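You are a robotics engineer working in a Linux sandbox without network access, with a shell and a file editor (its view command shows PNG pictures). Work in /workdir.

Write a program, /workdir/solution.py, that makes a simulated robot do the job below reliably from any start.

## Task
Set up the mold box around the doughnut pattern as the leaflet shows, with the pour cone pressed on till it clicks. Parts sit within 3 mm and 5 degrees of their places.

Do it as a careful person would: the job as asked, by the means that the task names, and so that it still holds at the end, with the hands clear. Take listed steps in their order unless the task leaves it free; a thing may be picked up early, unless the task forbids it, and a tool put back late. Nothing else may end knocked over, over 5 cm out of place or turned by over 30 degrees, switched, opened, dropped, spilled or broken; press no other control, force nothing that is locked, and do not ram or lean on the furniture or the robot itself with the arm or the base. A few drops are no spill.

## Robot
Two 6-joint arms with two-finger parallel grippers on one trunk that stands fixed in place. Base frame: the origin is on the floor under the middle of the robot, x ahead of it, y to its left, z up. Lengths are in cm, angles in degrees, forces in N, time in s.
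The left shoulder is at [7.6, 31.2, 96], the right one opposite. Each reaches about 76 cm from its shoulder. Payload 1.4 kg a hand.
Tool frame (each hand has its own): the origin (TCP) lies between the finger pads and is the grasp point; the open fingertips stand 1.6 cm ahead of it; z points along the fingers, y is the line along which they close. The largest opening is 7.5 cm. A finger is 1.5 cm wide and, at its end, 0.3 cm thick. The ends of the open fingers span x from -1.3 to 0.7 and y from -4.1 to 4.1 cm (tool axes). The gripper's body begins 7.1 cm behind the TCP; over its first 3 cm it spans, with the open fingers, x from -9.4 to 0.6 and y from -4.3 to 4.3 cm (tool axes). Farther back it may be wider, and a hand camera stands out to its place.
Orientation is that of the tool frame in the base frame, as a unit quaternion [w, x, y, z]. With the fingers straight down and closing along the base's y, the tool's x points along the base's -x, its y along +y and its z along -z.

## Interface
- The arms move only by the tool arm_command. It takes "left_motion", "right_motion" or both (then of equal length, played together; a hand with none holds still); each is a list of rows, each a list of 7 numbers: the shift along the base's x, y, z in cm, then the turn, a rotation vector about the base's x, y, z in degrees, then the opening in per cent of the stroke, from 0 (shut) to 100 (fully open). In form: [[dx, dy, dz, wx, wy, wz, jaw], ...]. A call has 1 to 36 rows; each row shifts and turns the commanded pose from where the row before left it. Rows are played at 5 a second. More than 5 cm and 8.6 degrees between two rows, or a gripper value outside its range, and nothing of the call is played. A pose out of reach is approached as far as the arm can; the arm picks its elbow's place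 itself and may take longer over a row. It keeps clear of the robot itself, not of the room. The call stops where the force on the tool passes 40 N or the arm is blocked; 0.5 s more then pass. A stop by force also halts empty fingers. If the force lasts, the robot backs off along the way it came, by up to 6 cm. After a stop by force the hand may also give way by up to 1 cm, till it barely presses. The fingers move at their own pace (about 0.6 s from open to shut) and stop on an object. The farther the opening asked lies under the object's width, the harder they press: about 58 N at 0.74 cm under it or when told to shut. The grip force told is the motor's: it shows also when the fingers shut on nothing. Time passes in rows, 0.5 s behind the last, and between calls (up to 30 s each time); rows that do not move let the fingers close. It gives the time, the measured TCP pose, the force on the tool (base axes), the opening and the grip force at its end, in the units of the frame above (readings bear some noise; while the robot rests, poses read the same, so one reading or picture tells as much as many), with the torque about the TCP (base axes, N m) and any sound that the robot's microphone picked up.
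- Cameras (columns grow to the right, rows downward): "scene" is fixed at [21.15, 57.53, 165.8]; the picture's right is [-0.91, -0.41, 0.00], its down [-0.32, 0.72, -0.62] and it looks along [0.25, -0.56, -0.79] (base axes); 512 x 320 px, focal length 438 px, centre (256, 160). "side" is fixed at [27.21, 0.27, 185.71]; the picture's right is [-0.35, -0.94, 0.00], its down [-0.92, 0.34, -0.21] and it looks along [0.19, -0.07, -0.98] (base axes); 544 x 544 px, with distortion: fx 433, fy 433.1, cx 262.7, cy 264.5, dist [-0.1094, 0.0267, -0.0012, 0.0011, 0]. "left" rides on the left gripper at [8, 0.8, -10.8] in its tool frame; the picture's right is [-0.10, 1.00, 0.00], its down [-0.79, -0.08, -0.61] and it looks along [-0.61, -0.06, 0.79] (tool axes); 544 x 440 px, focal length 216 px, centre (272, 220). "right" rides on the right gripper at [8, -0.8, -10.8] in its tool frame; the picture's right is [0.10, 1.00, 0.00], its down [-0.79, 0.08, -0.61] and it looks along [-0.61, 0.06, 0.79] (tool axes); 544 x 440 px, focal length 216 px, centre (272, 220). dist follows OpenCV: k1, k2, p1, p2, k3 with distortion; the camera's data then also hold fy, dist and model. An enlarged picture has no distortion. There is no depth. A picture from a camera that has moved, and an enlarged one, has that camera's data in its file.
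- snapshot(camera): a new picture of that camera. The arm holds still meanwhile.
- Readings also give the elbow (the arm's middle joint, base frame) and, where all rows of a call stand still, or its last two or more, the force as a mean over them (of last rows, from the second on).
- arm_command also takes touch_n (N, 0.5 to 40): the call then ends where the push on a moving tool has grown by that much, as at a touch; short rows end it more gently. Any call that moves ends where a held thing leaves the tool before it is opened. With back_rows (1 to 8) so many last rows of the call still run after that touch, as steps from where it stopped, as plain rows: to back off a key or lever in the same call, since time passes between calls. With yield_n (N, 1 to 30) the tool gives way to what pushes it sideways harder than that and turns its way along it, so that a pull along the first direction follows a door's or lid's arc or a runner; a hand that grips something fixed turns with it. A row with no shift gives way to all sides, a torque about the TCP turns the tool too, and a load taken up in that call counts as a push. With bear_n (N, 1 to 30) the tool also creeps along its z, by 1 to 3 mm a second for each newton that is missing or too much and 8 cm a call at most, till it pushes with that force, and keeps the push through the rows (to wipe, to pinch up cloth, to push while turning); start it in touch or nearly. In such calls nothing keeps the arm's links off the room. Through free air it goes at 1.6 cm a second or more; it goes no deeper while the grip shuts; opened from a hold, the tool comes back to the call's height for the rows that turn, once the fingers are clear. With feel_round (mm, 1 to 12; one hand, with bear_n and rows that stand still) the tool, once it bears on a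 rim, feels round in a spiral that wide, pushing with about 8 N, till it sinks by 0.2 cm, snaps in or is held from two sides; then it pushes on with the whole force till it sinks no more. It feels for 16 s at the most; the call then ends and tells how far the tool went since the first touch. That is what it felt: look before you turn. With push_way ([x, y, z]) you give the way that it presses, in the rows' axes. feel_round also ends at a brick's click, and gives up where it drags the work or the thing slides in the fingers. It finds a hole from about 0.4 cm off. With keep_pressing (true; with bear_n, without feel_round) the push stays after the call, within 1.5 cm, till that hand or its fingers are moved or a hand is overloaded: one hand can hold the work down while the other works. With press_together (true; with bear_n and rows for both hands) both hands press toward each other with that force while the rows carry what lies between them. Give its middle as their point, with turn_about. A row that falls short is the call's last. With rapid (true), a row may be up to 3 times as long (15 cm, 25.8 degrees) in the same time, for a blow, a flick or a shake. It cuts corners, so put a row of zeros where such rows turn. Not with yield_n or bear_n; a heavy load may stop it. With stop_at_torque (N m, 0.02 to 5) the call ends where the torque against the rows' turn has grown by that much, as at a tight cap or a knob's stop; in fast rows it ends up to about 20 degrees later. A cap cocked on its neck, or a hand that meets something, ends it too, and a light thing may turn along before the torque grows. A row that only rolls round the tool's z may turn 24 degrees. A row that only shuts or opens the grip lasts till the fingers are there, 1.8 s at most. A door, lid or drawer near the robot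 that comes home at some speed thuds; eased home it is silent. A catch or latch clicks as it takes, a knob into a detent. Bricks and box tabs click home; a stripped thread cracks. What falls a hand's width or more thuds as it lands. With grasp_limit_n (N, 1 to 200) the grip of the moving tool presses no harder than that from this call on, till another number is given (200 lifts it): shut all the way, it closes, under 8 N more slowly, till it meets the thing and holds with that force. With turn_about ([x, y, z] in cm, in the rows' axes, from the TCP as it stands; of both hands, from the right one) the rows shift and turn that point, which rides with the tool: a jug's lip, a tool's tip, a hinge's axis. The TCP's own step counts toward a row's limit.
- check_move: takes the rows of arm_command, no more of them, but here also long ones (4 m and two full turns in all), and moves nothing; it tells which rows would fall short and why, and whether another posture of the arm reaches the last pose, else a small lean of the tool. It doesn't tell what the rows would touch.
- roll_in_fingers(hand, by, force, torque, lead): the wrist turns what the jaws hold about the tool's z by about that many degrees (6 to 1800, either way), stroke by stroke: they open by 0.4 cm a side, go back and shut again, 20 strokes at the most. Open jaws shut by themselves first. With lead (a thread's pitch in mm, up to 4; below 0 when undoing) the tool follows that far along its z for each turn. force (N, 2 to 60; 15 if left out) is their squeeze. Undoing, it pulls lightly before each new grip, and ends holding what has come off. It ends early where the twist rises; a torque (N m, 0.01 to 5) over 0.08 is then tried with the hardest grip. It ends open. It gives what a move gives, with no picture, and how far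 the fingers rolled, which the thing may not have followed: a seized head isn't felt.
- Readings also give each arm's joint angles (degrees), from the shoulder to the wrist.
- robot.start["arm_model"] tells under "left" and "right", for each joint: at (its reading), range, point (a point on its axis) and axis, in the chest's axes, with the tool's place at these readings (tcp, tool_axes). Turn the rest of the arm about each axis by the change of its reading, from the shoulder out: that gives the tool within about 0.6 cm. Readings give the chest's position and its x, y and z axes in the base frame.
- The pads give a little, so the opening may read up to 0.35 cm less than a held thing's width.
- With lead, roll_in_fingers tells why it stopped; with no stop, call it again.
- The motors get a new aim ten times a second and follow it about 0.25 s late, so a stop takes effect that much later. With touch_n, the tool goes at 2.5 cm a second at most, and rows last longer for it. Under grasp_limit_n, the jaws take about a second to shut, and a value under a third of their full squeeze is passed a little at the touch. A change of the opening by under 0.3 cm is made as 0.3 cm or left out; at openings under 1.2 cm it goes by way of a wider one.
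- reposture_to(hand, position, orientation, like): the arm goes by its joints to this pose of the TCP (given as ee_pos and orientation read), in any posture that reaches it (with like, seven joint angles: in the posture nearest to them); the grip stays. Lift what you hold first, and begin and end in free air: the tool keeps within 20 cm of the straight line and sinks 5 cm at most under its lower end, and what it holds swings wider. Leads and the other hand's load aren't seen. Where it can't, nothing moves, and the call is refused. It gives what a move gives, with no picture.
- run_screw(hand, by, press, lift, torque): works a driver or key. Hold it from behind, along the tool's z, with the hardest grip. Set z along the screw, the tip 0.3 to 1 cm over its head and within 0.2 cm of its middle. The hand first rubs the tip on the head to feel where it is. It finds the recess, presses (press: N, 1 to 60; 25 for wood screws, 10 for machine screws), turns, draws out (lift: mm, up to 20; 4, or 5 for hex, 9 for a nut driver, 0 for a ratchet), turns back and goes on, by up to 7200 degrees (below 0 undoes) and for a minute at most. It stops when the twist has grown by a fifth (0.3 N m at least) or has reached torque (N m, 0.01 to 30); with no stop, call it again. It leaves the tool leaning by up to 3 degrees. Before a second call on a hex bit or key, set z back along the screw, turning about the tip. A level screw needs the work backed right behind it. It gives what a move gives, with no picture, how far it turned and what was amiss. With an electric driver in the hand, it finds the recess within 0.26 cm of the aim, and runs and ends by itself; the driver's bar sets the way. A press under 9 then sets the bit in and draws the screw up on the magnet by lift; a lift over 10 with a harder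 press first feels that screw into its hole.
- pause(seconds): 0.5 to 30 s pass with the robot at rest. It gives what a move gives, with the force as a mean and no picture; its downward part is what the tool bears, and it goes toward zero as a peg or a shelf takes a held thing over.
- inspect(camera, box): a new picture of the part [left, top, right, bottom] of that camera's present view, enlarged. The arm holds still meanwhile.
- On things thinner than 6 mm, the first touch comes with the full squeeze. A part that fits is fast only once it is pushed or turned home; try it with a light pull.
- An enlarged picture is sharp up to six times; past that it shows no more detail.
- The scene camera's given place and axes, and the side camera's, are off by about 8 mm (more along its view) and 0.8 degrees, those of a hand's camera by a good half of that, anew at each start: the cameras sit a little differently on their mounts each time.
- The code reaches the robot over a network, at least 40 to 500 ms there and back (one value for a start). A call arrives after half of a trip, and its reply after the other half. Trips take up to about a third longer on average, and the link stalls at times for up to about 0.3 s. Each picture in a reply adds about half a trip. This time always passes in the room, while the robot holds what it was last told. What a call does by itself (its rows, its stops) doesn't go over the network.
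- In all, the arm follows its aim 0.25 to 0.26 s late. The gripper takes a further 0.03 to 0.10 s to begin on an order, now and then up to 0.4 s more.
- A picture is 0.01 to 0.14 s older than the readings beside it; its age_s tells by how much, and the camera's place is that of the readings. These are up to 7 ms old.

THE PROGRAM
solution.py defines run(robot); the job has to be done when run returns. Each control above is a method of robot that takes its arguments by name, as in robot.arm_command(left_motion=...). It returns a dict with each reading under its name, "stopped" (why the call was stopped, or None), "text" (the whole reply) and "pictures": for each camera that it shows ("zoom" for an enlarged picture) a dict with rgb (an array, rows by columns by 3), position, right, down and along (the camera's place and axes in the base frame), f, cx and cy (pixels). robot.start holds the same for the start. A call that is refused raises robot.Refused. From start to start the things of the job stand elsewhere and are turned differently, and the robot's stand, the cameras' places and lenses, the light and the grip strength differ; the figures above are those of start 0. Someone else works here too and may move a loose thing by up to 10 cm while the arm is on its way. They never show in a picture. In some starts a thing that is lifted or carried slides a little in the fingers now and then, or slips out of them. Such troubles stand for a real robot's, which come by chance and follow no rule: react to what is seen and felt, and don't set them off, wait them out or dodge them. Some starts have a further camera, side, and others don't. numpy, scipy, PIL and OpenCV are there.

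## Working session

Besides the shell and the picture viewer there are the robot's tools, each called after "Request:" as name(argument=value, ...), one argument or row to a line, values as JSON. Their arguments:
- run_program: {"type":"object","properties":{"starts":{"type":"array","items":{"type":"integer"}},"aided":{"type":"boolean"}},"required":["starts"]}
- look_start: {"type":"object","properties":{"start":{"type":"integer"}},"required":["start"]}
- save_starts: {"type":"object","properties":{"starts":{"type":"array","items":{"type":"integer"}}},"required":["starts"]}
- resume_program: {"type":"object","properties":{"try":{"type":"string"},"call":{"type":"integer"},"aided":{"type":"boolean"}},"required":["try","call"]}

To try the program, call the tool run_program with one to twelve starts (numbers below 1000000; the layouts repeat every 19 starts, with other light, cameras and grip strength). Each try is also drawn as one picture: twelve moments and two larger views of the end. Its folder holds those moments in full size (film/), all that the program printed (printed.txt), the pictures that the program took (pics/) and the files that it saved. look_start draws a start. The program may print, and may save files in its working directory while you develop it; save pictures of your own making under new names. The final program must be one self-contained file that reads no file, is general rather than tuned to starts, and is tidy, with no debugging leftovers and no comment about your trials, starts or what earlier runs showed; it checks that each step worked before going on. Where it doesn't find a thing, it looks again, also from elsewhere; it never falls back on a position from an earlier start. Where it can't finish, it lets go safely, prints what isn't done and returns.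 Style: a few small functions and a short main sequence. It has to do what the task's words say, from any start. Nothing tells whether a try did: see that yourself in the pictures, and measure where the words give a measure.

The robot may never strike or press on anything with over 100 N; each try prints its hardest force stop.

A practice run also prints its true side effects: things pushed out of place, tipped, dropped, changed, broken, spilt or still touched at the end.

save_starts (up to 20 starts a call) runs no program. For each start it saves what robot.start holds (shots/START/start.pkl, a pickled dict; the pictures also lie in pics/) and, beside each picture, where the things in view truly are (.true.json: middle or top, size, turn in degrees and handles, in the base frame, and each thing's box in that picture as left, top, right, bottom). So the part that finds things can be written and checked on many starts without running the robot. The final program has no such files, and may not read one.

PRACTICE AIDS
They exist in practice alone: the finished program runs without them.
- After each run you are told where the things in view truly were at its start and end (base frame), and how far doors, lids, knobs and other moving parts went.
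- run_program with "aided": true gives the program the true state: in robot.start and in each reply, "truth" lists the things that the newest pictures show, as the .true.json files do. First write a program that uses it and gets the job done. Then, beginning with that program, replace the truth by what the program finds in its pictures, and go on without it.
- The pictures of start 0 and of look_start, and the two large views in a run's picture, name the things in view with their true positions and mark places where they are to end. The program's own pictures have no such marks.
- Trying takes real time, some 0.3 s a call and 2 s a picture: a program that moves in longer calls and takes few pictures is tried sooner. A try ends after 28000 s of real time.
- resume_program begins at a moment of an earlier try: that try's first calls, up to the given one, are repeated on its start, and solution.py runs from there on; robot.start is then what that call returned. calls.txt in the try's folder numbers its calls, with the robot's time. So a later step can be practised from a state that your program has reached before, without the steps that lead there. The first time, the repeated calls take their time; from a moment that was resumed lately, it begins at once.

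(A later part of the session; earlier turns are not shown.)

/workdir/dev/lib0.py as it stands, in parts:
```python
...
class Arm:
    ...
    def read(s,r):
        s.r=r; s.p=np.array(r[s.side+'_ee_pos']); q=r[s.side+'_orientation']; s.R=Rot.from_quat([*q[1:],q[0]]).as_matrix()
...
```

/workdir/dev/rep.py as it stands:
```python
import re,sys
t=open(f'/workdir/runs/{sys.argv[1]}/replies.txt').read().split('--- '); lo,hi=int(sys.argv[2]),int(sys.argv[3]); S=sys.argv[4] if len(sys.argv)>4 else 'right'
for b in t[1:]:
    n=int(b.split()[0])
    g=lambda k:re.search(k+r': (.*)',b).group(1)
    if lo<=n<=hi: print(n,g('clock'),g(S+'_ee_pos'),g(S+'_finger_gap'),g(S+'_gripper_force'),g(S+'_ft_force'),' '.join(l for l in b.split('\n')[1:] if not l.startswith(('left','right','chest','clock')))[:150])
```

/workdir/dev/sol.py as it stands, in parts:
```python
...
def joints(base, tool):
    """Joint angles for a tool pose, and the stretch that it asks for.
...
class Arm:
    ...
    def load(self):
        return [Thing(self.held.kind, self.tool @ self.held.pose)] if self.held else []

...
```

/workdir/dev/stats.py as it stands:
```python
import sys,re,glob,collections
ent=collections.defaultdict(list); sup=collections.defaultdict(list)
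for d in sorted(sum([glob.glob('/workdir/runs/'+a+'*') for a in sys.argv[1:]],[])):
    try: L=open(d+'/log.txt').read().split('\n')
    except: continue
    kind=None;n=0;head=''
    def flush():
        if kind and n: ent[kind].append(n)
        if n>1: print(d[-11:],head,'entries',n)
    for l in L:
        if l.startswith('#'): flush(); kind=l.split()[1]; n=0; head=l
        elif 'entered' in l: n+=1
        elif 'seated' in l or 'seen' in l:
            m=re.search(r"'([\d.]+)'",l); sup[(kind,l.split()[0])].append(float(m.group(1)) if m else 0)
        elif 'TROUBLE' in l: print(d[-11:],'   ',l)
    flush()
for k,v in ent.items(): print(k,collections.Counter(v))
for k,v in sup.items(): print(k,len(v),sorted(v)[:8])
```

Request:
run_program(
  starts=[105,106,107,108,109,110,111,112,113,114,115,116],
)

```text
start 105: the program ran to its end; ended at 1196 s after 463 calls; force stops 0; side effects: none; picture: runs/062_start105/film.png
truly, at the start (base frame, cm): doughnut pattern middle [42.1, -27.4, 74.9], turned -147.0 degrees; corner post middle [42.8, -16.0, 77.5], turned -100.0 degrees; corner post middle [55.2, -25.2, 77.5], turned 14.0 degrees; corner post middle [56.0, -14.7, 77.5], turned 107.0 degrees; corner post middle [74.8, -15.6, 77.5], turned -144.0 degrees; mold panel middle [46.8, 33.4, 77.3], turned -11.0 degrees; mold panel middle [46.1, 29.9, 77.3], turned -11.0 degrees; mold panel middle [45.3, 26.4, 77.3], turned -11.0 degrees; mold panel middle [44.6, 22.8, 77.3], turned -11.0 degrees; pour cone middle [49.7, -14.3, 75.8], turned -19.0 degrees; slotted block middle [45.7, 28.1, 74.8], turned -101.0 degrees; letter a block middle [41.8, -36.0, 75.6], turned -90.0 degrees; letter m block middle [50.3, -36.0, 75.6], turned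 -90.0 degrees; mold base middle [52.8, 5.5, 76.5], turned -90.0 degrees; letter c block middle [41.8, -43.5, 75.6], turned -90.0 degrees; letter t block middle [50.3, -43.5, 75.6], turned -90.0 degrees
truly, at the end (base frame, cm): doughnut pattern middle [52.9, 5.5, 77.1], turned -104.0 degrees; corner post middle [58.8, 11.5, 78.3], turned -90.0 degrees; corner post middle [46.8, 11.5, 78.3], turned 90.0 degrees; corner post middle [58.8, -0.5, 78.3], turned 90.0 degrees; corner post middle [46.8, -0.5, 78.3], turned 180.0 degrees; mold panel middle [46.9, 5.5, 79.0], turned -90.0 degrees; mold panel middle [52.9, -0.5, 79.0], turned 0.0 degrees; mold panel middle [52.9, 11.5, 79.0], turned -1.0 degrees; mold panel middle [58.8, 5.6, 79.0], turned -90.0 degrees; pour cone middle [52.8, 5.5, 79.8], turned 9.0 degrees; letter c block middle [41.8, -43.5, 75.6], turned -90.0 degrees; letter a block middle [41.8, -36.0, 75.6], turned -90.0 degrees; letter m block middle [50.3, -36.0, 75.6], turned -90.0 degrees; letter t block middle [50.3, -43.5, 75.6], turned -90.0 degrees; display sign middle [49.8, 61.2, 83.5], turned 180.0 degrees; slotted block middle [45.7, 28.2, 74.8], turned -101.0 degrees
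The mold box is set up.

start 106: the program ran to its end; ended at 1149 s after 455 calls; force stops 0; side effects: none; picture: runs/062_start106/film.png
truly, at the start (base frame, cm): doughnut pattern middle [34.0, -11.4, 74.9], turned 110.0 degrees; corner post middle [65.9, -22.1, 77.5], turned -158.0 degrees; corner post middle [48.3, -15.6, 77.5], turned -116.0 degrees; corner post middle [60.8, 18.0, 77.5], turned 109.0 degrees; corner post middle [47.4, -20.6, 77.5], turned -127.0 degrees; mold panel middle [40.7, 38.9, 77.3], turned -25.0 degrees; mold panel middle [39.2, 35.6, 77.3], turned -25.0 degrees; mold panel middle [37.6, 32.4, 77.3], turned -25.0 degrees; mold panel middle [36.1, 29.1, 77.3], turned -25.0 degrees; pour cone middle [31.1, 13.4, 75.8], turned 151.0 degrees; letter c block middle [36.8, -38.5, 75.6], turned -90.0 degrees; letter a block middle [36.8, -31.0, 75.6], turned -90.0 degrees; slotted block middle [38.4, 34.0, 74.8], turned -115.0 degrees; mold base middle [47.8, 10.5, 76.5], turned -90.0 degrees; letter t block middle [45.3, -38.5, 75.6], turned -90.0 degrees; letter m block middle [45.3, -31.0, 75.6], turned -90.0 degrees
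truly, at the end (base frame, cm): doughnut pattern middle [47.7, 10.6, 77.1], turned 141.0 degrees; corner post middle [53.8, 4.5, 78.3], turned 180.0 degrees; corner post middle [53.8, 16.5, 78.3], turned -90.0 degrees; corner post middle [41.8, 4.5, 78.3], turned 179.0 degrees; corner post middle [41.8, 16.5, 78.3], turned -90.0 degrees; mold panel middle [41.8, 10.6, 79.0], turned -90.0 degrees; mold panel middle [47.9, 4.5, 79.0], turned 0.0 degrees; mold panel middle [47.9, 16.5, 79.0], turned -1.0 degrees; mold panel middle [53.8, 10.6, 79.0], turned -90.0 degrees; pour cone middle [47.8, 10.5, 79.8], turned 154.0 degrees; letter c block middle [36.8, -38.5, 75.6], turned -90.0 degrees; letter a block middle [36.8, -31.0, 75.6], turned -90.0 degrees; slotted block middle [38.3, 33.9, 74.8], turned -115.0 degrees; letter t block middle [45.3, -38.5, 75.6], turned -90.0 degrees; letter m block middle [45.3, -31.0, 75.6], turned -90.0 degrees; brass thumb nut middle [53.8, -36.0, 74.7], turned -180.0 degrees
The mold box is set up.

start 107: the program ran to its end; ended at 1149 s after 450 calls; force stops 0; side effects: none; picture: runs/062_start107/film.png
truly, at the start (base frame, cm): doughnut pattern middle [57.8, -14.4, 74.9], turned 176.0 degrees; corner post middle [41.5, -18.9, 77.5], turned -42.0 degrees; corner post middle [47.7, -17.8, 77.5], turned -126.0 degrees; corner post middle [54.2, -24.2, 77.5], turned -134.0 degrees; corner post middle [33.5, -18.8, 77.5], turned 49.0 degrees; mold panel middle [57.3, 23.7, 77.3], turned -27.0 degrees; mold panel middle [55.7, 20.5, 77.3], turned -27.0 degrees; mold panel middle [54.0, 17.3, 77.3], turned -27.0 degrees; mold panel middle [52.4, 14.0, 77.3], turned -27.0 degrees; pour cone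 middle [31.0, -6.0, 75.8], turned -99.0 degrees; letter c block middle [36.8, -48.5, 75.6], turned -90.0 degrees; letter a block middle [36.8, -41.0, 75.6], turned -90.0 degrees; display sign middle [44.8, 56.2, 83.5], turned 180.0 degrees; letter t block middle [45.3, -48.5, 75.6], turned -90.0 degrees; letter m block middle [45.3, -41.0, 75.6], turned -90.0 degrees; sign rest middle [44.8, 56.5, 75.0], turned -90.0 degrees
truly, at the end (base frame, cm): doughnut pattern middle [47.9, 0.4, 77.1], turned -171.0 degrees; corner post middle [41.8, 6.5, 78.3], turned 0.0 degrees; corner post middle [53.8, -5.5, 78.3], turned 180.0 degrees; corner post middle [41.8, -5.5, 78.3], turned -180.0 degrees; corner post middle [53.8, 6.5, 78.3], turned 90.0 degrees; mold panel middle [41.9, 0.5, 79.0], turned -90.0 degrees; mold panel middle [47.9, 6.5, 79.0], turned -1.0 degrees; mold panel middle [47.9, -5.5, 79.0], turned 0.0 degrees; mold panel middle [53.8, 0.6, 79.0], turned -90.0 degrees; pour cone middle [47.8, 0.5, 79.8], turned -70.0 degrees; letter a block middle [36.8, -41.0, 75.6], turned -90.0 degrees; letter c block middle [36.8, -48.5, 75.6], turned -90.0 degrees; display sign middle [44.8, 56.2, 83.5], turned 180.0 degrees; letter m block middle [45.3, -41.0, 75.6], turned -90.0 degrees; letter t block middle [45.3, -48.5, 75.6], turned -90.0 degrees; sign rest middle [44.8, 56.5, 75.0], turned -90.0 degrees
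The mold box is set up.

start 108: the program ran to its end; ended at 1056 s after 438 calls; force stops 0; side effects: none; picture: runs/062_start108/film.png
truly, at the start (base frame, cm): doughnut pattern middle [40.9, -23.2, 74.9], turned 51.0 degrees; corner post middle [62.0, -11.6, 77.5], turned -48.0 degrees; corner post middle [55.6, -20.9, 77.5], turned 44.0 degrees; corner post middle [56.2, -25.3, 77.5], turned -24.0 degrees; corner post middle [57.3, -12.3, 77.5], turned 96.0 degrees; mold panel middle [38.3, 31.2, 77.3], turned 16.0 degrees; mold panel middle [39.3, 27.7, 77.3], turned 16.0 degrees; mold panel middle [40.2, 24.3, 77.3], turned 16.0 degrees; mold panel middle [41.2, 20.8, 77.3], turned 16.0 degrees; pour cone middle [48.8, -7.8, 75.8], turned 178.0 degrees; letter c block middle [41.8, -43.5, 75.6], turned -90.0 degrees; letter a block middle [41.8, -36.0, 75.6], turned -90.0 degrees; slotted block middle [39.7, 26.0, 74.8], turned -74.0 degrees; letter t block middle [50.3, -43.5, 75.6], turned -90.0 degrees; letter m block middle [50.3, -36.0, 75.6], turned -90.0 degrees; mold base middle [52.8, 5.5, 76.5], turned -90.0 degrees
truly, at the end (base frame, cm): doughnut pattern middle [52.8, 5.3, 77.1], turned 67.0 degrees; corner post middle [46.8, -0.5, 78.3], turned -90.0 degrees; corner post middle [58.8, 11.5, 78.3], turned 0.0 degrees; corner post middle [58.8, -0.5, 78.3], turned -90.0 degrees; corner post middle [46.8, 11.5, 78.3], turned 90.0 degrees; mold panel middle [46.8, 5.5, 79.0], turned -90.0 degrees; mold panel middle [52.9, -0.5, 79.0], turned 0.0 degrees; mold panel middle [58.8, 5.5, 79.0], turned -90.0 degrees; mold panel middle [52.9, 11.5, 79.0], turned -1.0 degrees; pour cone middle [52.8, 5.5, 79.8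], turned -165.0 degrees; letter a block middle [41.8, -36.0, 75.6], turned -90.0 degrees; letter c block middle [41.8, -43.5, 75.6], turned -90.0 degrees; display sign middle [49.8, 61.2, 83.5], turned 180.0 degrees; slotted block middle [39.8, 25.9, 74.8], turned -74.0 degrees; letter m block middle [50.3, -36.0, 75.6], turned -90.0 degrees; letter t block middle [50.3, -43.5, 75.6], turned -90.0 degrees
The mold box is set up.

start 109: the program ran to its end; ended at 1440 s after 547 calls; force stops 0; side effects: none; picture: runs/062_start109/film.png
truly, at the start (base frame, cm): doughnut pattern middle [37.0, 2.7, 74.9], turned 134.0 degrees; corner post middle [41.2, -31.6, 77.5], turned -153.0 degrees; corner post middle [57.7, -8.7, 77.5], turned -18.0 degrees; corner post middle [49.1, -9.8, 77.5], turned -89.0 degrees; corner post middle [50.8, -23.8, 77.5], turned -128.0 degrees; mold panel middle [45.2, 29.7, 77.3], turned -6.0 degrees; mold panel middle [44.9, 26.1, 77.3], turned -6.0 degrees; mold panel middle [44.5, 22.5, 77.3], turned -6.0 degrees; mold panel middle [44.2, 18.9, 77.3], turned -6.0 degrees; pour cone middle [56.3, -26.6, 75.8], turned -72.0 degrees; slotted block middle [44.7, 24.3, 74.8], turned -96.0 degrees; mold base middle [52.8, 5.5, 76.5], turned -90.0 degrees; letter a block middle [41.8, -36.0, 75.6], turned -90.0 degrees; letter m block middle [50.3, -36.0, 75.6], turned -90.0 degrees; letter c block middle [41.8, -43.5, 75.6], turned -90.0 degrees; letter t block middle [50.3, -43.5, 75.6], turned -90.0 degrees
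truly, at the end (base frame, cm): doughnut pattern middle [52.7, 5.5, 77.1], turned 144.0 degrees; corner post middle [46.8, -0.5, 78.3], turned -180.0 degrees; corner post middle [58.8, 11.5, 78.3], turned 0.0 degrees; corner post middle [46.8, 11.5, 78.3], turned -90.0 degrees; corner post middle [58.8, -0.5, 78.3], turned -90.0 degrees; mold panel middle [52.9, -0.5, 79.0], turned 0.0 degrees; mold panel middle [58.8, 5.6, 79.0], turned -90.0 degrees; mold panel middle [46.8, 5.5, 79.0], turned -91.0 degrees; mold panel middle [52.9, 11.5, 79.0], turned 0.0 degrees; pour cone middle [52.8, 5.5, 79.8], turned -2.0 degrees; letter c block middle [41.8, -43.5, 75.6], turned -90.0 degrees; letter a block middle [41.8, -36.0, 75.6], turned -90.0 degrees; letter t block middle [50.3, -43.5, 75.6], turned -90.0 degrees; letter m block middle [50.3, -36.0, 75.6], turned -90.0 degrees; slotted block middle [44.7, 24.4, 74.8], turned -96.0 degrees; display sign middle [49.8, 61.2, 83.5], turned -180.0 degrees
#278 Setback: the panel was not seen in its seat.
The mold box is set up.

start 110: the program ran to its end; ended at 1123 s after 453 calls; force stops 0; side effects: none; picture: runs/062_start110/film.png
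truly, at the start (base frame, cm): doughnut pattern middle [55.5, -23.9, 74.9], turned 28.0 degrees; corner post middle [67.5, 9.5, 77.5], turned 147.0 degrees; corner post middle [48.3, -11.1, 77.5], turned 7.0 degrees; corner post middle [34.7, -10.6, 77.5], turned 40.0 degrees; corner post middle [47.8, -4.2, 77.5], turned 97.0 degrees; mold panel middle [55.2, 38.3, 77.3], turned -36.0 degrees; mold panel middle [53.1, 35.4, 77.3], turned -36.0 degrees; mold panel middle [51.0, 32.5, 77.3], turned -36.0 degrees; mold panel middle [48.9, 29.6, 77.3], turned -36.0 degrees; pour cone middle [68.8, -12.4, 75.8], turned -64.0 degrees; letter c block middle [41.8, -38.5, 75.6], turned -90.0 degrees; letter a block middle [41.8, -31.0, 75.6], turned -90.0 degrees; letter t block middle [50.3, -38.5, 75.6], turned -90.0 degrees; display sign middle [49.8, 66.2, 83.5], turned 180.0 degrees; letter m block middle [50.3, -31.0, 75.6], turned -90.0 degrees; printing bed middle [50.8, -60.0, 75.9], turned -90.0 degrees
truly, at the end (base frame, cm): doughnut pattern middle [52.9, 10.5, 77.1], turned 76.0 degrees; corner post middle [46.8, 16.5, 78.3], turned 180.0 degrees; corner post middle [58.8, 4.5, 78.3], turned 89.0 degrees; corner post middle [46.8, 4.5, 78.3], turned 90.0 degrees; corner post middle [58.8, 16.4, 78.3], turned 180.0 degrees; mold panel middle [58.8, 10.4, 79.0], turned -90.0 degrees; mold panel middle [52.9, 16.4, 79.0], turned 0.0 degrees; mold panel middle [46.8, 10.5, 79.0], turned -90.0 degrees; mold panel middle [52.9, 4.4, 79.0], turned 0.0 degrees; pour cone middle [52.8, 10.5, 79.8], turned -31.0 degrees; letter c block middle [41.8, -38.5, 75.6], turned -90.0 degrees; letter a block middle [41.8, -31.0, 75.6], turned -90.0 degrees; letter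 t block middle [50.3, -38.5, 75.6], turned -90.0 degrees; slotted block middle [52.1, 34.0, 74.8], turned -126.0 degrees; letter m block middle [50.3, -31.0, 75.6], turned -90.0 degrees; display sign middle [49.8, 66.2, 83.5], turned 180.0 degrees
The mold box is set up.

start 111: the program ran to its end; ended at 1399 s after 518 calls; force stops 0; side effects: none; picture: runs/062_start111/film.png
truly, at the start (base frame, cm): doughnut pattern middle [37.1, 16.8, 74.9], turned 125.0 degrees; corner post middle [54.3, -29.4, 77.5], turned 135.0 degrees; corner post middle [55.1, -19.3, 77.5], turned -149.0 degrees; corner post middle [40.0, -13.1, 77.5], turned -172.0 degrees; corner post middle [42.3, -27.7, 77.5], turned -50.0 degrees; mold panel middle [55.8, 25.9, 77.3], turned 11.0 degrees; mold panel middle [56.5, 22.4, 77.3], turned 11.0 degrees; mold panel middle [57.2, 18.8, 77.3], turned 11.0 degrees; mold panel middle [57.9, 15.3, 77.3], turned 11.0 degrees; pour cone middle [40.2, -22.6, 75.8], turned -91.0 degrees; display sign middle [44.8, 56.2, 83.5], turned -180.0 degrees; mold base middle [47.8, 0.5, 76.5], turned -90.0 degrees; tube lid middle [35.8, 66.0, 74.7], turned 180.0 degrees; sign rest middle [44.8, 56.5, 75.0], turned -90.0 degrees; tube lid middle [44.6, 66.0, 74.7], turned 180.0 degrees; ballast weight middle [35.8, 75.0, 75.4], turned -180.0 degrees
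truly, at the end (base frame, cm): doughnut pattern middle [48.0, 0.5, 77.1], turned 115.0 degrees; corner post middle [53.8, 6.5, 78.3], turned 180.0 degrees; corner post middle [41.8, 6.5, 78.3], turned 180.0 degrees; corner post middle [53.8, -5.5, 78.3], turned 180.0 degrees; corner post middle [41.8, -5.5, 78.3], turned -89.0 degrees; mold panel middle [53.8, 0.4, 79.0], turned -90.0 degrees; mold panel middle [41.7, 0.6, 79.0], turned -90.0 degrees; mold panel middle [47.8, 6.5, 79.0], turned -1.0 degrees; mold panel middle [47.8, -5.6, 79.0], turned 0.0 degrees; pour cone middle [47.8, 0.5, 79.8], turned 18.0 degrees; display sign middle [44.8, 56.2, 83.5], turned -180.0 degrees; letter a block middle [36.8, -41.0, 75.6], turned -90.0 degrees; letter c block middle [36.8, -48.5, 75.6], turned -90.0 degrees; letter m block middle [45.3, -41.0, 75.6], turned -90.0 degrees; letter t block middle [45.3, -48.5, 75.6], turned -90.0 degrees; sign rest middle [44.8, 56.5, 75.0], turned -90.0 degrees
The mold box is set up.

start 112: the program ran to its end; ended at 2684 s after 948 calls; force stops 0; side effects: none; picture: runs/062_start112/film.png
truly, at the start (base frame, cm): doughnut pattern middle [50.2, -15.2, 74.9], turned -172.0 degrees; corner post middle [66.6, 2.5, 77.5], turned 157.0 degrees; corner post middle [63.1, 17.6, 77.5], turned 38.0 degrees; corner post middle [43.2, -15.4, 77.5], turned -112.0 degrees; corner post middle [40.1, -21.3, 77.5], turned 128.0 degrees; mold panel middle [49.2, 30.5, 77.3], turned 29.0 degrees; mold panel middle [50.9, 27.4, 77.3], turned 29.0 degrees; mold panel middle [52.6, 24.2, 77.3], turned 29.0 degrees; mold panel middle [54.4, 21.1, 77.3], turned 29.0 degrees; pour cone middle [58.2, -15.4,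 75.8], turned -82.0 degrees; letter c block middle [41.8, -43.5, 75.6], turned -90.0 degrees; letter a block middle [41.8, -36.0, 75.6], turned -90.0 degrees; letter t block middle [50.3, -43.5, 75.6], turned -90.0 degrees; display sign middle [49.8, 61.2, 83.5], turned 180.0 degrees; letter m block middle [50.3, -36.0, 75.6], turned -90.0 degrees; tube lid middle [40.8, 71.0, 74.7], turned 180.0 degrees
truly, at the end (base frame, cm): doughnut pattern middle [52.9, 5.6, 77.1], turned -128.0 degrees; corner post middle [46.7, -0.5, 78.3], turned 180.0 degrees; corner post middle [58.8, 11.4, 78.3], turned 0.0 degrees; corner post middle [46.8, 11.5, 78.3], turned 180.0 degrees; corner post middle [58.7, -0.6, 78.3], turned 180.0 degrees; mold panel middle [52.8, -0.5, 79.0], turned 0.0 degrees; mold panel middle [46.8, 5.5, 79.0], turned -90.0 degrees; mold panel middle [52.9, 11.5, 79.0], turned -1.0 degrees; mold panel middle [58.7, 5.4, 79.0], turned 89.0 degrees; pour cone middle [52.7, 5.5, 79.8], turned -67.0 degrees; letter c block middle [41.8, -43.5, 75.6], turned -90.0 degrees; letter a block middle [41.8, -36.0, 75.6], turned -90.0 degrees; letter t block middle [50.3, -43.5, 75.6], turned -90.0 degrees; letter m block middle [50.3, -36.0, 75.6], turned -90.0 degrees; display sign middle [49.8, 61.2, 83.5], turned 180.0 degrees; slotted block middle [51.8, 25.8, 74.8], turned -61.0 degrees
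#151 Setback: the post slipped out of the fingers.
#264 Setback: the post was not seen in its seat.
#467 Setback: the post did not go in.
Setback: there is no place to leave the post.
The mold box is set up.

start 113: the program ran to its end; ended at 1173 s after 469 calls; force stops 1, the hardest at 40 N; side effects: none; picture: runs/062_start113/film.png
truly, at the start (base frame, cm): doughnut pattern middle [52.0, -24.3, 74.9], turned -37.0 degrees; corner post middle [40.4, -13.7, 77.5], turned -158.0 degrees; corner post middle [42.2, -36.2, 77.5], turned 147.0 degrees; corner post middle [64.0, 4.5, 77.5], turned -20.0 degrees; corner post middle [65.2, -37.3, 77.5], turned -82.0 degrees; mold panel middle [54.1, 16.9, 77.3], turned 6.0 degrees; mold panel middle [54.5, 13.3, 77.3], turned 6.0 degrees; mold panel middle [54.9, 9.7, 77.3], turned 6.0 degrees; mold panel middle [55.3, 6.1, 77.3], turned 6.0 degrees; pour cone middle [51.9, -37.8, 75.8], turned -100.0 degrees; display sign middle [54.8, 46.2, 83.5], turned 180.0 degrees; tube lid middle [45.8, 56.0, 74.7], turned 180.0 degrees; sign rest middle [54.8, 46.5, 75.0], turned -90.0 degrees; ballast weight middle [45.8, 65.0, 75.4], turned 180.0 degrees; letter a block middle [46.8, -51.0, 75.6], turned -90.0 degrees; ballast weight middle [54.6, 65.0, 75.4], turned 180.0 degrees
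truly, at the end (base frame, cm): doughnut pattern middle [57.9, -9.5, 77.1], turned -19.0 degrees; corner post middle [63.8, -3.5, 78.3], turned 180.0 degrees; corner post middle [51.8, -15.5, 78.3], turned -180.0 degrees; corner post middle [51.8, -3.5, 78.3], turned -1.0 degrees; corner post middle [63.8, -15.5, 78.3], turned -90.0 degrees; mold panel middle [57.8, -3.5, 79.0], turned 0.0 degrees; mold panel middle [63.8, -9.5, 79.0], turned 90.0 degrees; mold panel middle [57.9, -15.5, 79.0], turned 1.0 degrees; mold panel middle [51.8, -9.6, 79.0], turned 90.0 degrees; pour cone middle [57.8, -9.5, 79.8], turned -70.0 degrees; display sign middle [54.8, 46.2, 83.5], turned 180.0 degrees; letter a block middle [46.8, -51.0, 75.6], turned -90.0 degrees; sign rest middle [54.8, 46.5, 75.0], turned -90.0 degrees; letter c block middle [46.8, -58.5, 75.6], turned -90.0 degrees; letter m block middle [55.3, -51.0, 75.6], turned -90.0 degrees; letter t block middle [55.3, -58.5, 75.6], turned -90.0 degrees
The mold box is set up.

start 114: the program ran to its end; ended at 2270 s after 855 calls; force stops 0; side effects: none; picture: runs/062_start114/film.png
truly, at the start (base frame, cm): doughnut pattern middle [42.8, -25.4, 74.9], turned 26.0 degrees; corner post middle [49.6, 17.4, 77.5], turned -23.0 degrees; corner post middle [66.3, 2.7, 77.5], turned -17.0 degrees; corner post middle [55.7, -13.7, 77.5], turned 31.0 degrees; corner post middle [45.2, -13.8, 77.5], turned -169.0 degrees; mold panel middle [59.6, 33.8, 77.3], turned -23.0 degrees; mold panel middle [58.2, 30.5, 77.3], turned -23.0 degrees; mold panel middle [56.8, 27.2, 77.3], turned -23.0 degrees; mold panel middle [55.4, 23.9, 77.3], turned -23.0 degrees; pour cone middle [46.2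, -7.9, 75.8], turned 124.0 degrees; letter c block middle [41.8, -43.5, 75.6], turned -90.0 degrees; letter a block middle [41.8, -36.0, 75.6], turned -90.0 degrees; letter t block middle [50.3, -43.5, 75.6], turned -90.0 degrees; display sign middle [49.8, 61.2, 83.5], turned 180.0 degrees; letter m block middle [50.3, -36.0, 75.6], turned -90.0 degrees; tube lid middle [40.8, 71.0, 74.7], turned 180.0 degrees
truly, at the end (base frame, cm): doughnut pattern middle [52.9, 5.5, 77.1], turned 52.0 degrees; corner post middle [58.8, 11.5, 78.3], turned -1.0 degrees; corner post middle [46.8, 11.5, 78.3], turned -90.0 degrees; corner post middle [58.8, -0.5, 78.3], turned 0.0 degrees; corner post middle [46.8, -0.5, 78.3], turned -180.0 degrees; mold panel middle [52.9, -0.5, 79.0], turned 0.0 degrees; mold panel middle [46.8, 5.5, 79.0], turned -90.0 degrees; mold panel middle [52.8, 11.5, 79.0], turned -1.0 degrees; mold panel middle [58.8, 5.6, 79.0], turned -90.0 degrees; pour cone middle [52.8, 5.5, 79.8], turned 161.0 degrees; letter c block middle [41.8, -43.5, 75.6], turned -90.0 degrees; letter a block middle [41.8, -36.0, 75.6], turned -90.0 degrees; display sign middle [49.8, 61.2, 83.5], turned 180.0 degrees; letter t block middle [50.3, -43.5, 75.6], turned -90.0 degrees; letter m block middle [50.3, -36.0, 75.6], turned -90.0 degrees; sign rest middle [49.8, 61.5, 75.0], turned -90.0 degrees
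#79 Setback: the doughnut is not where it was.
#322 Setback: the post slipped out of the fingers.
#495 Setback: the panel was not seen in its seat.
#653 Setback: the panel was not seen in its seat.
The mold box is set up.

start 115: the program ran to its end; ended at 1263 s after 492 calls; force stops 0; side effects: none; picture: runs/062_start115/film.png
truly, at the start (base frame, cm): doughnut pattern middle [40.6, -13.9, 74.9], turned 172.0 degrees; corner post middle [55.5, -11.6, 77.5], turned 19.0 degrees; corner post middle [46.8, 13.9, 77.5], turned -45.0 degrees; corner post middle [48.4, -33.2, 77.5], turned 8.0 degrees; corner post middle [33.9, -27.9, 77.5], turned -176.0 degrees; mold panel middle [56.1, 24.6, 77.3], turned 6.0 degrees; mold panel middle [56.5, 21.0, 77.3], turned 6.0 degrees; mold panel middle [56.9, 17.5, 77.3], turned 6.0 degrees; mold panel middle [57.3, 13.9, 77.3], turned 6.0 degrees; pour cone middle [38.5, -32.7, 75.8], turned -54.0 degrees; display sign middle [44.8, 56.2, 83.5], turned 180.0 degrees; sign rest middle [44.8, 56.5, 75.0], turned -90.0 degrees; tube lid middle [35.8, 66.0, 74.7], turned 180.0 degrees; tube lid middle [44.6, 66.0, 74.7], turned 180.0 degrees; mold base middle [47.8, 0.5, 76.5], turned -90.0 degrees; ballast weight middle [35.8, 75.0, 75.4], turned 180.0 degrees
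truly, at the end (base frame, cm): doughnut pattern middle [47.9, 0.5, 77.1], turned 174.0 degrees; corner post middle [53.8, -5.6, 78.3], turned 0.0 degrees; corner post middle [41.8, -5.5, 78.3], turned -90.0 degrees; corner post middle [53.8, 6.5, 78.3], turned 0.0 degrees; corner post middle [41.8, 6.5, 78.3], turned -90.0 degrees; mold panel middle [53.8, 0.4, 79.0], turned -90.0 degrees; mold panel middle [41.8, 0.4, 79.0], turned -90.0 degrees; mold panel middle [47.9, -5.5, 79.0], turned 0.0 degrees; mold panel middle [47.8, 6.5, 79.0], turned 0.0 degrees; pour cone middle [47.8, 0.5, 79.8], turned -22.0 degrees; display sign middle [44.8, 56.2, 83.5], turned 180.0 degrees; letter a block middle [36.8, -41.0, 75.6], turned -90.0 degrees; letter c block middle [36.8, -48.5, 75.6], turned -90.0 degrees; letter m block middle [45.3, -41.0, 75.6], turned -90.0 degrees; letter t block middle [45.3, -48.5, 75.6], turned -90.0 degrees; sign rest middle [44.8, 56.5, 75.0], turned -90.0 degrees
The mold box is set up.

start 116: the program ran to its end; ended at 1910 s after 743 calls; force stops 0; side effects: none; picture: runs/062_start116/film.png
truly, at the start (base frame, cm): doughnut pattern middle [42.0, -29.6, 74.9], turned 135.0 degrees; corner post middle [51.9, -33.7, 77.5], turned 177.0 degrees; corner post middle [37.6, -38.8, 77.5], turned -33.0 degrees; corner post middle [32.7, -15.4, 77.5], turned 12.0 degrees; corner post middle [46.7, -41.2, 77.5], turned -86.0 degrees; mold panel middle [57.7, 17.6, 77.3], turned -30.0 degrees; mold panel middle [56.0, 14.5, 77.3], turned -30.0 degrees; mold panel middle [54.2, 11.4, 77.3], turned -30.0 degrees; mold panel middle [52.4, 8.2, 77.3], turned -30.0 degrees; pour cone middle [64.0, -33.5, 75.8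], turned -81.0 degrees; display sign middle [44.8, 46.2, 83.5], turned 180.0 degrees; sign rest middle [44.8, 46.5, 75.0], turned -90.0 degrees; letter a block middle [36.8, -51.0, 75.6], turned -90.0 degrees; letter c block middle [36.8, -58.5, 75.6], turned -90.0 degrees; tube lid middle [35.8, 56.0, 74.7], turned 180.0 degrees; tube lid middle [44.6, 56.0, 74.7], turned 180.0 degrees
truly, at the end (base frame, cm): doughnut pattern middle [47.5, -8.9, 77.1], turned 163.0 degrees; corner post middle [41.2, -14.7, 78.3], turned 178.0 degrees; corner post middle [53.7, -3.2, 78.3], turned -2.0 degrees; corner post middle [41.7, -2.7, 78.3], turned 88.0 degrees; corner post middle [53.2, -15.2, 78.3], turned -92.0 degrees; mold panel middle [41.5, -8.8, 79.0], turned -92.0 degrees; mold panel middle [47.3, -14.9, 79.0], turned -2.0 degrees; mold panel middle [47.8, -2.9, 79.0], turned -3.0 degrees; mold panel middle [53.4, -9.2, 79.0], turned -92.0 degrees; pour cone middle [47.5, -8.9, 79.8], turned -24.0 degrees; display sign middle [44.8, 46.2, 83.5], turned 180.0 degrees; letter a block middle [36.8, -51.0, 75.6], turned -90.0 degrees; letter c block middle [36.8, -58.5, 75.6], turned -90.0 degrees; letter m block middle [45.3, -51.0, 75.6], turned -90.0 degrees; sign rest middle [44.8, 46.5, 75.0], turned -90.0 degrees; letter t block middle [45.3, -58.5, 75.6], turned -90.0 degrees
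#459 Setback: the panel did not go in.
Setback: there is no place to leave the panel.
Setback: the left arm was stopped on its way.
Setback: the left arm was stopped on its way.
Setback: the left arm was stopped on its way.
Setback: the left arm was stopped on its way.
Setback: the left arm was stopped on its way.
Setback: the left arm was stopped on its way.
Setback: the left arm was stopped on its way.
Setback: the left arm was stopped on its way.
Setback: the left arm was stopped on its way.
Setback: the left arm was stopped on its way.
Setback: the left arm was stopped on its way.
The mold box is set up.
```

```bash
cd /workdir/dev; python3 stats.py 062; grep -h merits ../runs/062*/log.txt | tr '\n' ' '; echo; grep -v "align take_aim 0.12 \[" ../runs/062_start116/log.txt | sed -n '/#[0-9]* panel/,$p' | cut -c1-160
```

```text
62_start105 #98 cone r0.6 t35 a-0 h15>44 [ 51. -16.]>[55.  4.] entries 2
62_start111 #112 cone r0.5 t20 a-0 h-60>49 [ 40. -22.]>[46.  2.] entries 2
62_start111 #276 panel l2.3 t40 a-1 h15>-86 [53. 28.]>[52.  2.] entries 2
62_start112     TROUBLE 151 the post slipped out of the fingers
62_start112     TROUBLE 467 the post did not go in
62_start112 #345 post r1.6 t40 a0 h64>0 [ 42. -14.]>[58.  1.] entries 9
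62_start114     TROUBLE 79 the doughnut is not where it was
62_start114     TROUBLE 322 the post slipped out of the fingers
62_start115 #298 panel l0.7 t25 a0 h9>3 [55. 18.]>[47. -6.] entries 2
62_start116 #265 panel l5.7 t55 a-4 h-30>-91 [52. 10.]>[53. -8.] L4 entries 3
62_start116     TROUBLE 459 the panel did not go in
62_start116 #327 panel l0.6 t25 a0 h-30>-1 [56. 16.]>[48. -2.] entries 9
doughnut Counter({1: 12})
cone Counter({1: 10, 2: 2})
post Counter({1: 49, 9: 1})
panel Counter({1: 45, 2: 2, 3: 1, 9: 1})
('doughnut', 'seen') 25 [0, 0.62, 0.63, 0.69, 0.71, 0.76, 0.77, 0.79]
('doughnut', 'seated') 12 [0.64, 0.65, 0.67, 0.68, 0.69, 0.7, 0.71, 0.71]
('cone', 'seen') 24 [0.91, 0.91, 0.91, 0.92, 0.93, 0.93, 0.93, 0.93]
('post', 'seen') 110 [0.61, 0.67, 0.68, 0.69, 0.7, 0.71, 0.72, 0.72]
('post', 'seated') 49 [0, 0.76, 0.8, 0.8, 0.8, 0.81, 0.82, 0.82]
('panel', 'seen') 98 [0.71, 0.72, 0.73, 0.76, 0.76, 0.83, 0.83, 0.85]
('panel', 'seated') 48 [0, 0.71, 0.74, 0.8, 0.8, 0.81, 0.82, 0.82]
('panel', 'TROUBLE') 3 [0, 0, 0]
('post', 'TROUBLE') 1 [0]
  merits []   merits [0.83, 0.94, 0.96, 0.85]   merits []   merits [0.98, 0.95, 0.94, 0.86]   merits []   merits [0.94, 0.94, 1.01, 0.97]   merits []   merits [0.88, 1.0, 0.91, 0.98]   merits []   merits []   merits [0.92, 0.96, 0.99, 0.94]   merits []   merits [0.92, 0.94, 0.93, 0.9]   merits []   merits [0.86, 0.99, 0.95, 0.93]   merits []   merits []   merits []   merits []   merits [0.82, 0.95, 0.92, 0.81]   merits []   merits [0.9, 0.86, 0.92, 0.84]   merits []   merits []   merits []   merits []   merits [0.91, 0.92]   merits [0.98, 0.9, 0.96, 0.89]   merits []   merits [0.94, 0.98, 0.96, 0.94]   merits []   merits [0.92]   merits [0.86, 0.94, 0.96, 0.82] 
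#265 panel l5.7 t55 a-4 h-30>-91 [52. 10.]>[53. -8.] L4
  seen (array([ 0.06, -0.11,  0.21]), '0.76')
  seen (array([ 0.4 , -0.19, -0.02]), '0.71')
    align set_in 0.3 [ 0.5 -0.1 -0.3  0.4 -0.2  0.2]
  entered [0.55 0.57 6.12] False
  entered [-0.05  0.59  5.86] False
  entered [-0.32 -0.27  4.83] True
  letgo z 80.00
  seated (array([-0.01,  0.  , -0.01]), '0.97')
#327 panel l0.6 t25 a0 h-30>-1 [56. 16.]>[48. -2.]
  seen (array([ 0.35, -0.45, -0.1 ]), '0.92')
  seen (array([ 0.04,  0.02, -0.02]), '0.88')
    align set_in 0.3 [-0.3 -0.1 -0.3  0.2  0.   0.1]
  entered [-0.8  -0.15  4.64] False
    align take_aim 0.12 False
    align take_aim 0.4 [ 0.2 -0.4 -0.  -0.2 -0.2  2.3]
  entered [-6.77  4.61  4.14] False
  entered [-7.72  4.94  2.91] False
    align take_aim 0.12 False
    align take_aim 0.4 [-0.6  0.3 -0.1  0.2  0.   0.2]
  entered [-6.69  4.25  5.02] False
  entered [-7.34  4.52  5.08] False
  entered [-6.85  4.03  4.85] False
    align take_aim 0.12 False
    align take_aim 0.4 [-0.4 -0.  -0.4  0.8  0.7 -0.2]
  entered [-8.05  3.72  5.19] False
    align take_aim 0.12 False
    align take_aim 0.4 [ 0.6 -0.2  0.5 -0.8 -0.9  0.4]
  entered [-7.42  4.36  3.8 ] False
  entered [-8.94  4.4   4.39] False
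TROUBLE 459 the panel did not go in
  letgo z 80.42
  merits [0.92]
survey 3 7 [('panel', array([36. ,  6. , 74.2]), 90)]
#556 panel l0.7 t35 a0 h-29>-3 [54. 12.]>[48. -2.]
  seen (array([-0.35,  0.03,  0.04]), '0.86')
  seen (array([ 0.04, -0.01,  0.07]), '0.87')
    align set_in 0.3 [-0.1 -0.  -0.2 -0.  -0.1 -0.1]
  entered [-0.4   0.04  4.74] True
  letgo z 76.36
  seated (array([ 0.03, -0.05,  0.06]), '0.82')
#591 panel r8.3 t90 a2 h-1>-23 [36.  3.]>[ 47. -14.] L4
    align come_to 0.3 [ 0.2 -0.1 -0.2  0.   0.1 -0.1]
  seen (array([-0.01,  0.14,  0.03]), '0.98')
  seen (array([ 0.04, -0.03,  0.  ]), '1.00')
    align set_in 0.3 [-0.  -0.1  0.3  0.5 -0.4  0.2]
  entered [-0.05 -0.11  4.76] True
  letgo z 79.99
  seated (array([-0.  , -0.02, -0.03]), '1.00')
#625 panel l0.4 t25 a0 h-29>-93 [58. 19.]>[41. -7.]
  seen (array([-0.13,  0.1 , -0.07]), '0.92')
  seen (array([-0.02,  0.09, -0.01]), '0.87')
    align set_in 0.3 [-0.2  0.1 -0.2  0.3  0.4 -0.1]
  entered [-0.13 -0.09  4.79] True
  letgo z 76.32
  seated (array([ 0.07, -0.03,  0.11]), '0.90')
  merits [0.86, 0.94, 0.96, 0.82]
survey 0 10 []
```

```bash
cd /workdir/dev; python3 rep.py 062_start116 340 372 left | cut -c1-330; python3 rep.py 062_start116 458 482 left | cut -c1-260
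```

```text
340 865.8 [56.03, 14.6, 78.31] 2.7 0.1 [-3.3, 0.9, 0.7] 
341 867.0 [56.02, 14.61, 78.31] 0.4 58.8 [4.0, -1.1, 0.6] 
342 868.5 [55.89, 14.73, 80.01] 0.4 59.0 [1.2, -0.5, -1.7] 
343 872.3 [46.66, -0.95, 91.12] 0.4 59.1 [4.6, -2.0, -0.8] 
345 873.9 [47.99, -1.78, 87.0] 0.4 59.0 [-4.1, 2.2, -1.2] 
346 877.3 [48.21, -1.82, 87.12] 0.4 59.1 [-2.6, 0.5, -0.2] 
347 880.7 [48.03, -1.88, 86.8] 0.4 58.8 [2.5, -0.8, 0.4] 
348 884.1 [48.04, -1.85, 86.77] 0.4 59.2 [2.4, -0.1, 0.6] 
351 886.5 [48.91, -2.11, 85.4] 0.4 59.3 [-8.1, 6.3, 12.7] 
352 890.0 [48.95, -2.18, 85.43] 0.4 59.1 [-1.1, 3.0, 13.3] 
353 893.4 [49.01, -2.29, 85.39] 0.4 58.8 [-3.6, 3.3, 15.7] 
354 896.8 [49.05, -2.33, 85.41] 0.4 58.7 [-7.3, 5.9, 15.7] 
355 904.6 [48.27, -2.43, 83.78] 0.41 59.2 [-6.4, 3.9, 10.2] 
356 909.6 [48.37, -2.79, 83.95] 0.4 59.4 [-4.6, 0.3, 13.6] 
357 911.4 [47.86, -2.48, 84.32] 0.4 58.9 [-0.1, 0.0, -0.5] 
358 912.8 [48.08, -1.2, 83.71] 0.43 58.7 [-2.5, -1.4, -13.6] 
359 916.1 [48.12, -1.12, 83.94] 0.41 58.8 [-4.2, 0.0, -10.8] 
360 919.5 [48.73, -1.94, 85.63] 0.4 59.4 [1.6, -0.7, 0.6] 
361 922.9 [48.59, -2.25, 85.9] 0.4 59.4 [-3.1, 3.8, -0.9] 
364 926.1 [45.39, 0.35, 85.48] 0.4 59.4 [6.7, -1.3, 5.4] 
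365 929.5 [44.87, 0.36, 85.2] 0.4 59.4 [1.9, -1.8, -1.0] 
366 932.9 [44.79, 0.42, 85.0] 0.4 59.1 [-0.2, 0.9, -1.5] 
367 936.3 [44.84, 0.24, 84.97] 0.4 58.6 [2.3, 0.0, 0.4] 
368 944.2 [45.06, 0.65, 83.64] 0.4 59.4 [0.4, 0.4, -0.8] 
369 949.1 [42.29, 2.63, 83.9] 0.4 58.8 [-0.8, 0.5, -1.0] 
370 951.1 [41.52, 3.34, 85.42] 0.4 58.2 [3.6, -2.3, -0.2] 
371 952.8 [44.45, 0.55, 86.02] 0.4 58.7 [1.9, -1.5, 0.7] 
372 956.1 [44.44, 0.53, 86.3] 0.4 58.9 [0.8, 0.1, -0.5] 
458 1161.3 [40.55, 3.01, 84.56] 0.41 59.1 [1.1, -1.6, 0.5] 
459 1163.5 [39.29, 3.53, 85.2] 0.41 59.2 [4.0, -2.2, -1.0] 
460 1164.7 [38.74, 3.64, 84.73] 0.41 58.8 [-4.2, 1.7, 1.2] 
461 1165.7 [38.42, 3.76, 84.48] 0.41 58.7 [-6.6, 2.9, 1.2] 
462 1166.5 [38.25, 3.83, 84.31] 0.41 59.1 [0.6, 0.1, 1.1] 
463 1167.7 [38.14, 3.86, 84.3] 1.91 0.1 [1.2, 0.2, 0.3] 
464 1168.5 [38.06, 3.89, 84.19] 1.91 0.1 [-1.4, 0.7, 0.0] 
465 1169.3 [37.88, 4.06, 84.91] 1.91 0.1 [0.8, 0.6, -1.2] 
466 1170.2 [37.75, 4.08, 85.8] 1.91 0.0 [6.7, -3.1, -0.2] 
467 1171.0 [37.53, 4.16, 86.59] 7.51 0.0 [4.4, -3.1, -0.8] 
468 1171.8 [37.46, 4.2, 86.99] 7.51 0.1 [-3.0, 2.0, -0.4] 
469 1172.6 [37.43, 4.14, 87.48] 7.51 0.0 [4.9, -1.9, -0.7] 
470 1173.4 [37.2, 4.12, 88.15] 7.51 0.1 [3.8, -1.4, -0.9] 
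471 1174.2 [37.12, 4.18, 88.57] 7.51 0.1 [3.4, -1.0, 0.6] 
472 1175.1 [37.0, 4.18, 88.96] 7.51 0.0 [4.1, -2.5, -0.4] 
473 1175.9 [36.89, 4.22, 89.33] 7.51 0.0 [5.4, -2.0, -0.6] 
474 1176.7 [36.8, 4.25, 89.67] 7.51 0.0 [4.6, -2.2, -1.0] 
475 1177.5 [36.71, 4.3, 90.25] 7.51 0.1 [1.2, 1.1, -1.8] 
476 1179.9 [40.77, 6.98, 99.48] 7.51 0.1 [-0.7, 1.2, -0.8] 
477 1183.3 [40.77, 7.02, 99.65] 7.51 0.0 [-2.0, 1.2, 0.2] 
478 1186.7 [40.91, 7.17, 99.42] 7.51 0.1 [2.4, -2.2, 1.8] 
481 1190.4 [44.53, 5.78, 96.37] 7.51 0.0 [0.3, -0.4, -0.8] 
482 1193.8 [44.49, 5.62, 96.56] 7.51 0.0 [1.7, -1.2, 0.8] 
```

```bash
cd /workdir/runs/062_start116; python3 - <<'E'
import pickle,sys
sys.path.insert(0,'/workdir/dev'); from sol import *
np.set_printoptions(precision=1,suppress=True,linewidth=200)
t=open('replies.txt').read().split('--- ')[1:]
for b in t:
    n=int(b.split()[0])
    if n in(358,364,369,466): print(n,[l[:400] for l in b.split('\n')[1:] if l and not l.startswith(('right','chest','clock','left_f','left_g','left_w','left_o'))])
S=pickle.load(open('sends.pkl','rb'))
on=False;k=0
for s in S:
    if s[0]=='left' and norm(s[3][:3,3]-[48.04, -1.85, 86.77])<.03: on=True
    if on and k<22: k+=1; print('aim',s[2][:3,3],joints(s[1],s[2])[0],'%.1f'%joints(s[1],s[2])[1],'read',s[3][:3,3],joints(s[1],s[3])[0],s[7])
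E
ls fits/*.jpg | sed -n 70,100p | tr '\n' ' '
```

```text
358 ['left_ee_pos: [48.08, -1.2, 83.71]', 'left_joint angles: [33.8, 53.2, 0.0, 60.1, 47.6, 89.6, 32.4]', 'left_elbow: [25.18, 17.1, 111.81]', "left joints allow a turn about the tool's z of: [160.0, -80.0]"]
364 ['left_ee_pos: [45.39, 0.35, 85.48]', 'left_joint angles: [29.6, 65.6, 0.0, 34.3, 76.2, 74.7, 27.8]', 'left_elbow: [28.71, 17.09, 106.89]', "left joints allow a turn about the tool's z of: [150.0, -90.0]"]
369 ['left_ee_pos: [42.29, 2.63, 83.9]', 'left_joint angles: [34.3, 66.6, 0.0, 35.0, 83.8, 90.1, 30.5]', 'left_elbow: [27.7, 15.2, 106.48]', "left joints allow a turn about the tool's z of: [150.0, -80.0]"]
466 ['left_ee_pos: [37.75, 4.08, 85.8]', 'left_joint angles: [28.0, 62.6, 0.0, 46.6, 87.8, 67.5, 23.3]', 'left_elbow: [28.5, 18.0, 108.11]', 'left hand out of reach, approached as far as the arm can: row 1 (row 1: joint 4 at its end (1 is at the shoulder); short by 1.9 cm and 0.0 degrees)', "left joints allow a turn about the tool's z of: [10.0, -90.0]"]
aim [48.2 -2.2 87.1] [-34.4  46.3  52.6  55.9   0.  -37. ] 46.3 read [48.  -1.9 86.8] [-34.5  45.   55.7  53.7  -0.9 -37.3] [ 0.1  1.  -1.   1.   0.8  0.4]
aim [48.8 -2.3 84.7] [-33.3  53.6  44.2  60.9   3.5 -35. ] 47.8 read [48.9 -2.1 85.4] [-33.3  50.7  48.3  57.6   2.3 -35.8] [ 0.1  1.2 -1.4  1.4  0.9  0.4]
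aim [48.8 -2.3 84.7] [-33.3  53.6  44.2  60.9   3.5 -35. ] 47.8 read [49.  -2.2 85.4] [-33.1  50.5  48.8  56.9   3.2 -35.3] [ 0.1  1.2 -1.4  1.4  0.9  0.4]
aim [48.7 -2.4 84.5] [-33.5  54.1  43.7  61.4   3.  -35. ] 47.9 read [49.  -2.3 85.4] [-33.4  51.2  47.5  57.9   2.3 -35.5] [-0.1  1.7 -1.9  1.9  0.4  0.4]
aim [48.6 -2.3 84.2] [-33.4  54.6  43.2  61.8   3.2 -34.8] 48.0 read [49.  -2.3 85.4] [-33.4  51.9  46.   59.1   2.5 -35.2] [-0.1  2.2 -2.4  2.4  0.7  0.5]
aim [47.8 -1.8 82.9] [-38.2  72.3  10.1  88.2 -11.6 -34.3] 51.4 read [48.4 -2.8 84. ] [-38.7  66.4  19.6  80.2 -11.7 -34.8] [-0.1  2.6 -2.7  2.6  0.7  0.4]
aim [47.7 -2.5 84.7] [-38.7  70.2  10.1  88.5 -11.  -34.4] 51.4 read [47.9 -2.5 84.3] [-38.9  65.   21.6  80.5 -12.2 -34.9] [-0.1  2.6 -2.7  2.6  0.7  0.4]
aim [48.6 -2.3 85.3] [-33.4  54.6  40.7  64.7   3.3 -34.9] 48.4 read [48.1 -1.2 83.7] [-33.8  53.2  46.3  61.4   0.3 -32.5] [-0.1  2.6 -2.7  2.6  0.7  0.4]
aim [48.6 -2.3 85.3] [-33.4  54.6  40.7  64.7   3.3 -34.9] 48.4 read [48.1 -1.1 83.9] [-33.7  53.1  46.1  61.8   0.4 -32.4] [-0.1  2.6 -2.7  2.6  0.7  0.4]
aim [48.9 -2.3 86. ] [-33.1  54.1  40.2  65.    3.7 -35.4] 48.5 read [48.7 -1.9 85.6] [-33.1  52.   45.1  61.4   2.8 -35.4] [ 0.2  2.1 -3.2  2.9  1.2 -0. ]
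aim [48.8 -2.4 86.2] [-33.3  54.2  39.7  65.5   3.6 -35.3] 48.5 read [48.6 -2.2 85.9] [-33.5  52.   44.5  61.9   2.7 -35.8] [ 0.   2.1 -3.6  3.4  1.   0. ]
aim [45.1  0.1 85.7] [-29.7  70.9  10.1  96.8  16.2 -26.8] 51.5 read [45.4  0.3 85.5] [-29.5  65.7  20.4  89.9  15.3 -27.8] [ 0.1  2.2 -4.1  3.6  0.9  0.4]
aim [45.1  0.1 85.7] [-29.7  70.9  10.1  96.8  16.2 -26.8] 51.5 read [44.9  0.4 85.2] [-29.8  65.2  22.1  89.6  15.4 -27.6] [ 0.1  2.2 -4.1  3.6  0.9  0.4]
aim [45.   0.1 85.5] [-29.8  71.1  10.1  97.1  16.2 -26.5] 51.5 read [44.8  0.4 85. ] [-29.8  65.2  22.7  89.3  15.3 -27.2] [ 0.1  2.7 -4.6  4.   0.8  0.7]
aim [44.9  0.1 85.3] [-29.8  71.4  10.1  97.3  16.2 -26.6] 51.5 read [44.8  0.2 85. ] [-29.9  66.4  20.3  90.6  15.4 -27.3] [ 0.   3.1 -5.1  4.5  0.9  0.7]
aim [42.3  2.4 84.1] [-34.3  72.2  10.1 104.6   0.5 -30. ] 51.5 read [42.3  2.6 83.9] [-34.2  66.7  21.   97.6  -0.1 -30.5] [ 0.1  3.6 -5.6  5.   0.8  0.7]
aim [41.5  3.  86. ] [-34.1  70.2  10.1 108.1   0.7 -29.8] 51.5 read [41.5  3.3 85.4] [-34.   65.8  19.8 101.7  -0.1 -30.5] [ 0.1  3.6 -5.6  5.   0.8  0.7]
aim [44.4  0.3 86.4] [-30.   70.1  10.1  99.   16.1 -26.7] 51.5 read [44.5  0.6 86. ] [-30.   66.3  18.3  93.8  15.1 -27.4] [ 0.1  3.6 -5.6  5.   0.8  0.7]
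aim [44.4  0.3 86.4] [-30.   70.1  10.1  99.   16.1 -26.7] 51.5 read [44.4  0.5 86.3] [-29.9  65.3  19.6  93.   15.3 -27.4] [ 0.1  3.6 -5.6  5.   0.8  0.7]
aim [44.3  0.3 86.2] [-30.1  70.4  10.1  99.3  16.1 -26.7] 51.5 read [44.   0.5 85.8] [-30.1  64.8  21.8  92.   15.5 -27.4] [-0.   4.1 -6.   5.5  0.8  0.7]
aim [44.2  0.4 86. ] [-30.1  70.6  10.1  99.5  16.  -26.7] 51.5 read [44.1  0.7 85.5] [-30.   65.6  20.9  92.6  15.2 -27.4] [-0.   4.6 -6.5  6.   0.7  0.7]
aim [44.4  0.2 84.6] [-30.1  72.3  10.1  98.1  16.1 -26.7] 51.6 read [44.4  0.5 84.5] [-30.   67.5  19.6  92.   15.2 -27.5] [-0.1  5.1 -7.   6.4  0.7  0.8]
fits/070_panel.jpg fits/071_panel.jpg fits/072_panel.jpg fits/073_panel.jpg fits/074_plate.jpg fits/075_panel.jpg fits/076_plate.jpg fits/077_panel.jpg fits/078_plate.jpg fits/079_panel.jpg fits/080_plate.jpg fits/081_panel.jpg fits/082_plate.jpg fits/083_plate.jpg fits/084_panel.jpg fits/085_panel.jpg fits/086_panel.jpg fits/087_panel.jpg fits/088_panel.jpg fits/089_plate.jpg fits/090_plate.jpg fits/091_panel.jpg fits/092_panel.jpg fits/093_panel.jpg fits/094_panel.jpg fits/095_panel.jpg fits/096_plate.jpg fits/097_panel.jpg fits/098_panel.jpg fits/099_panel.jpg fits/100_panel.jpg 
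```

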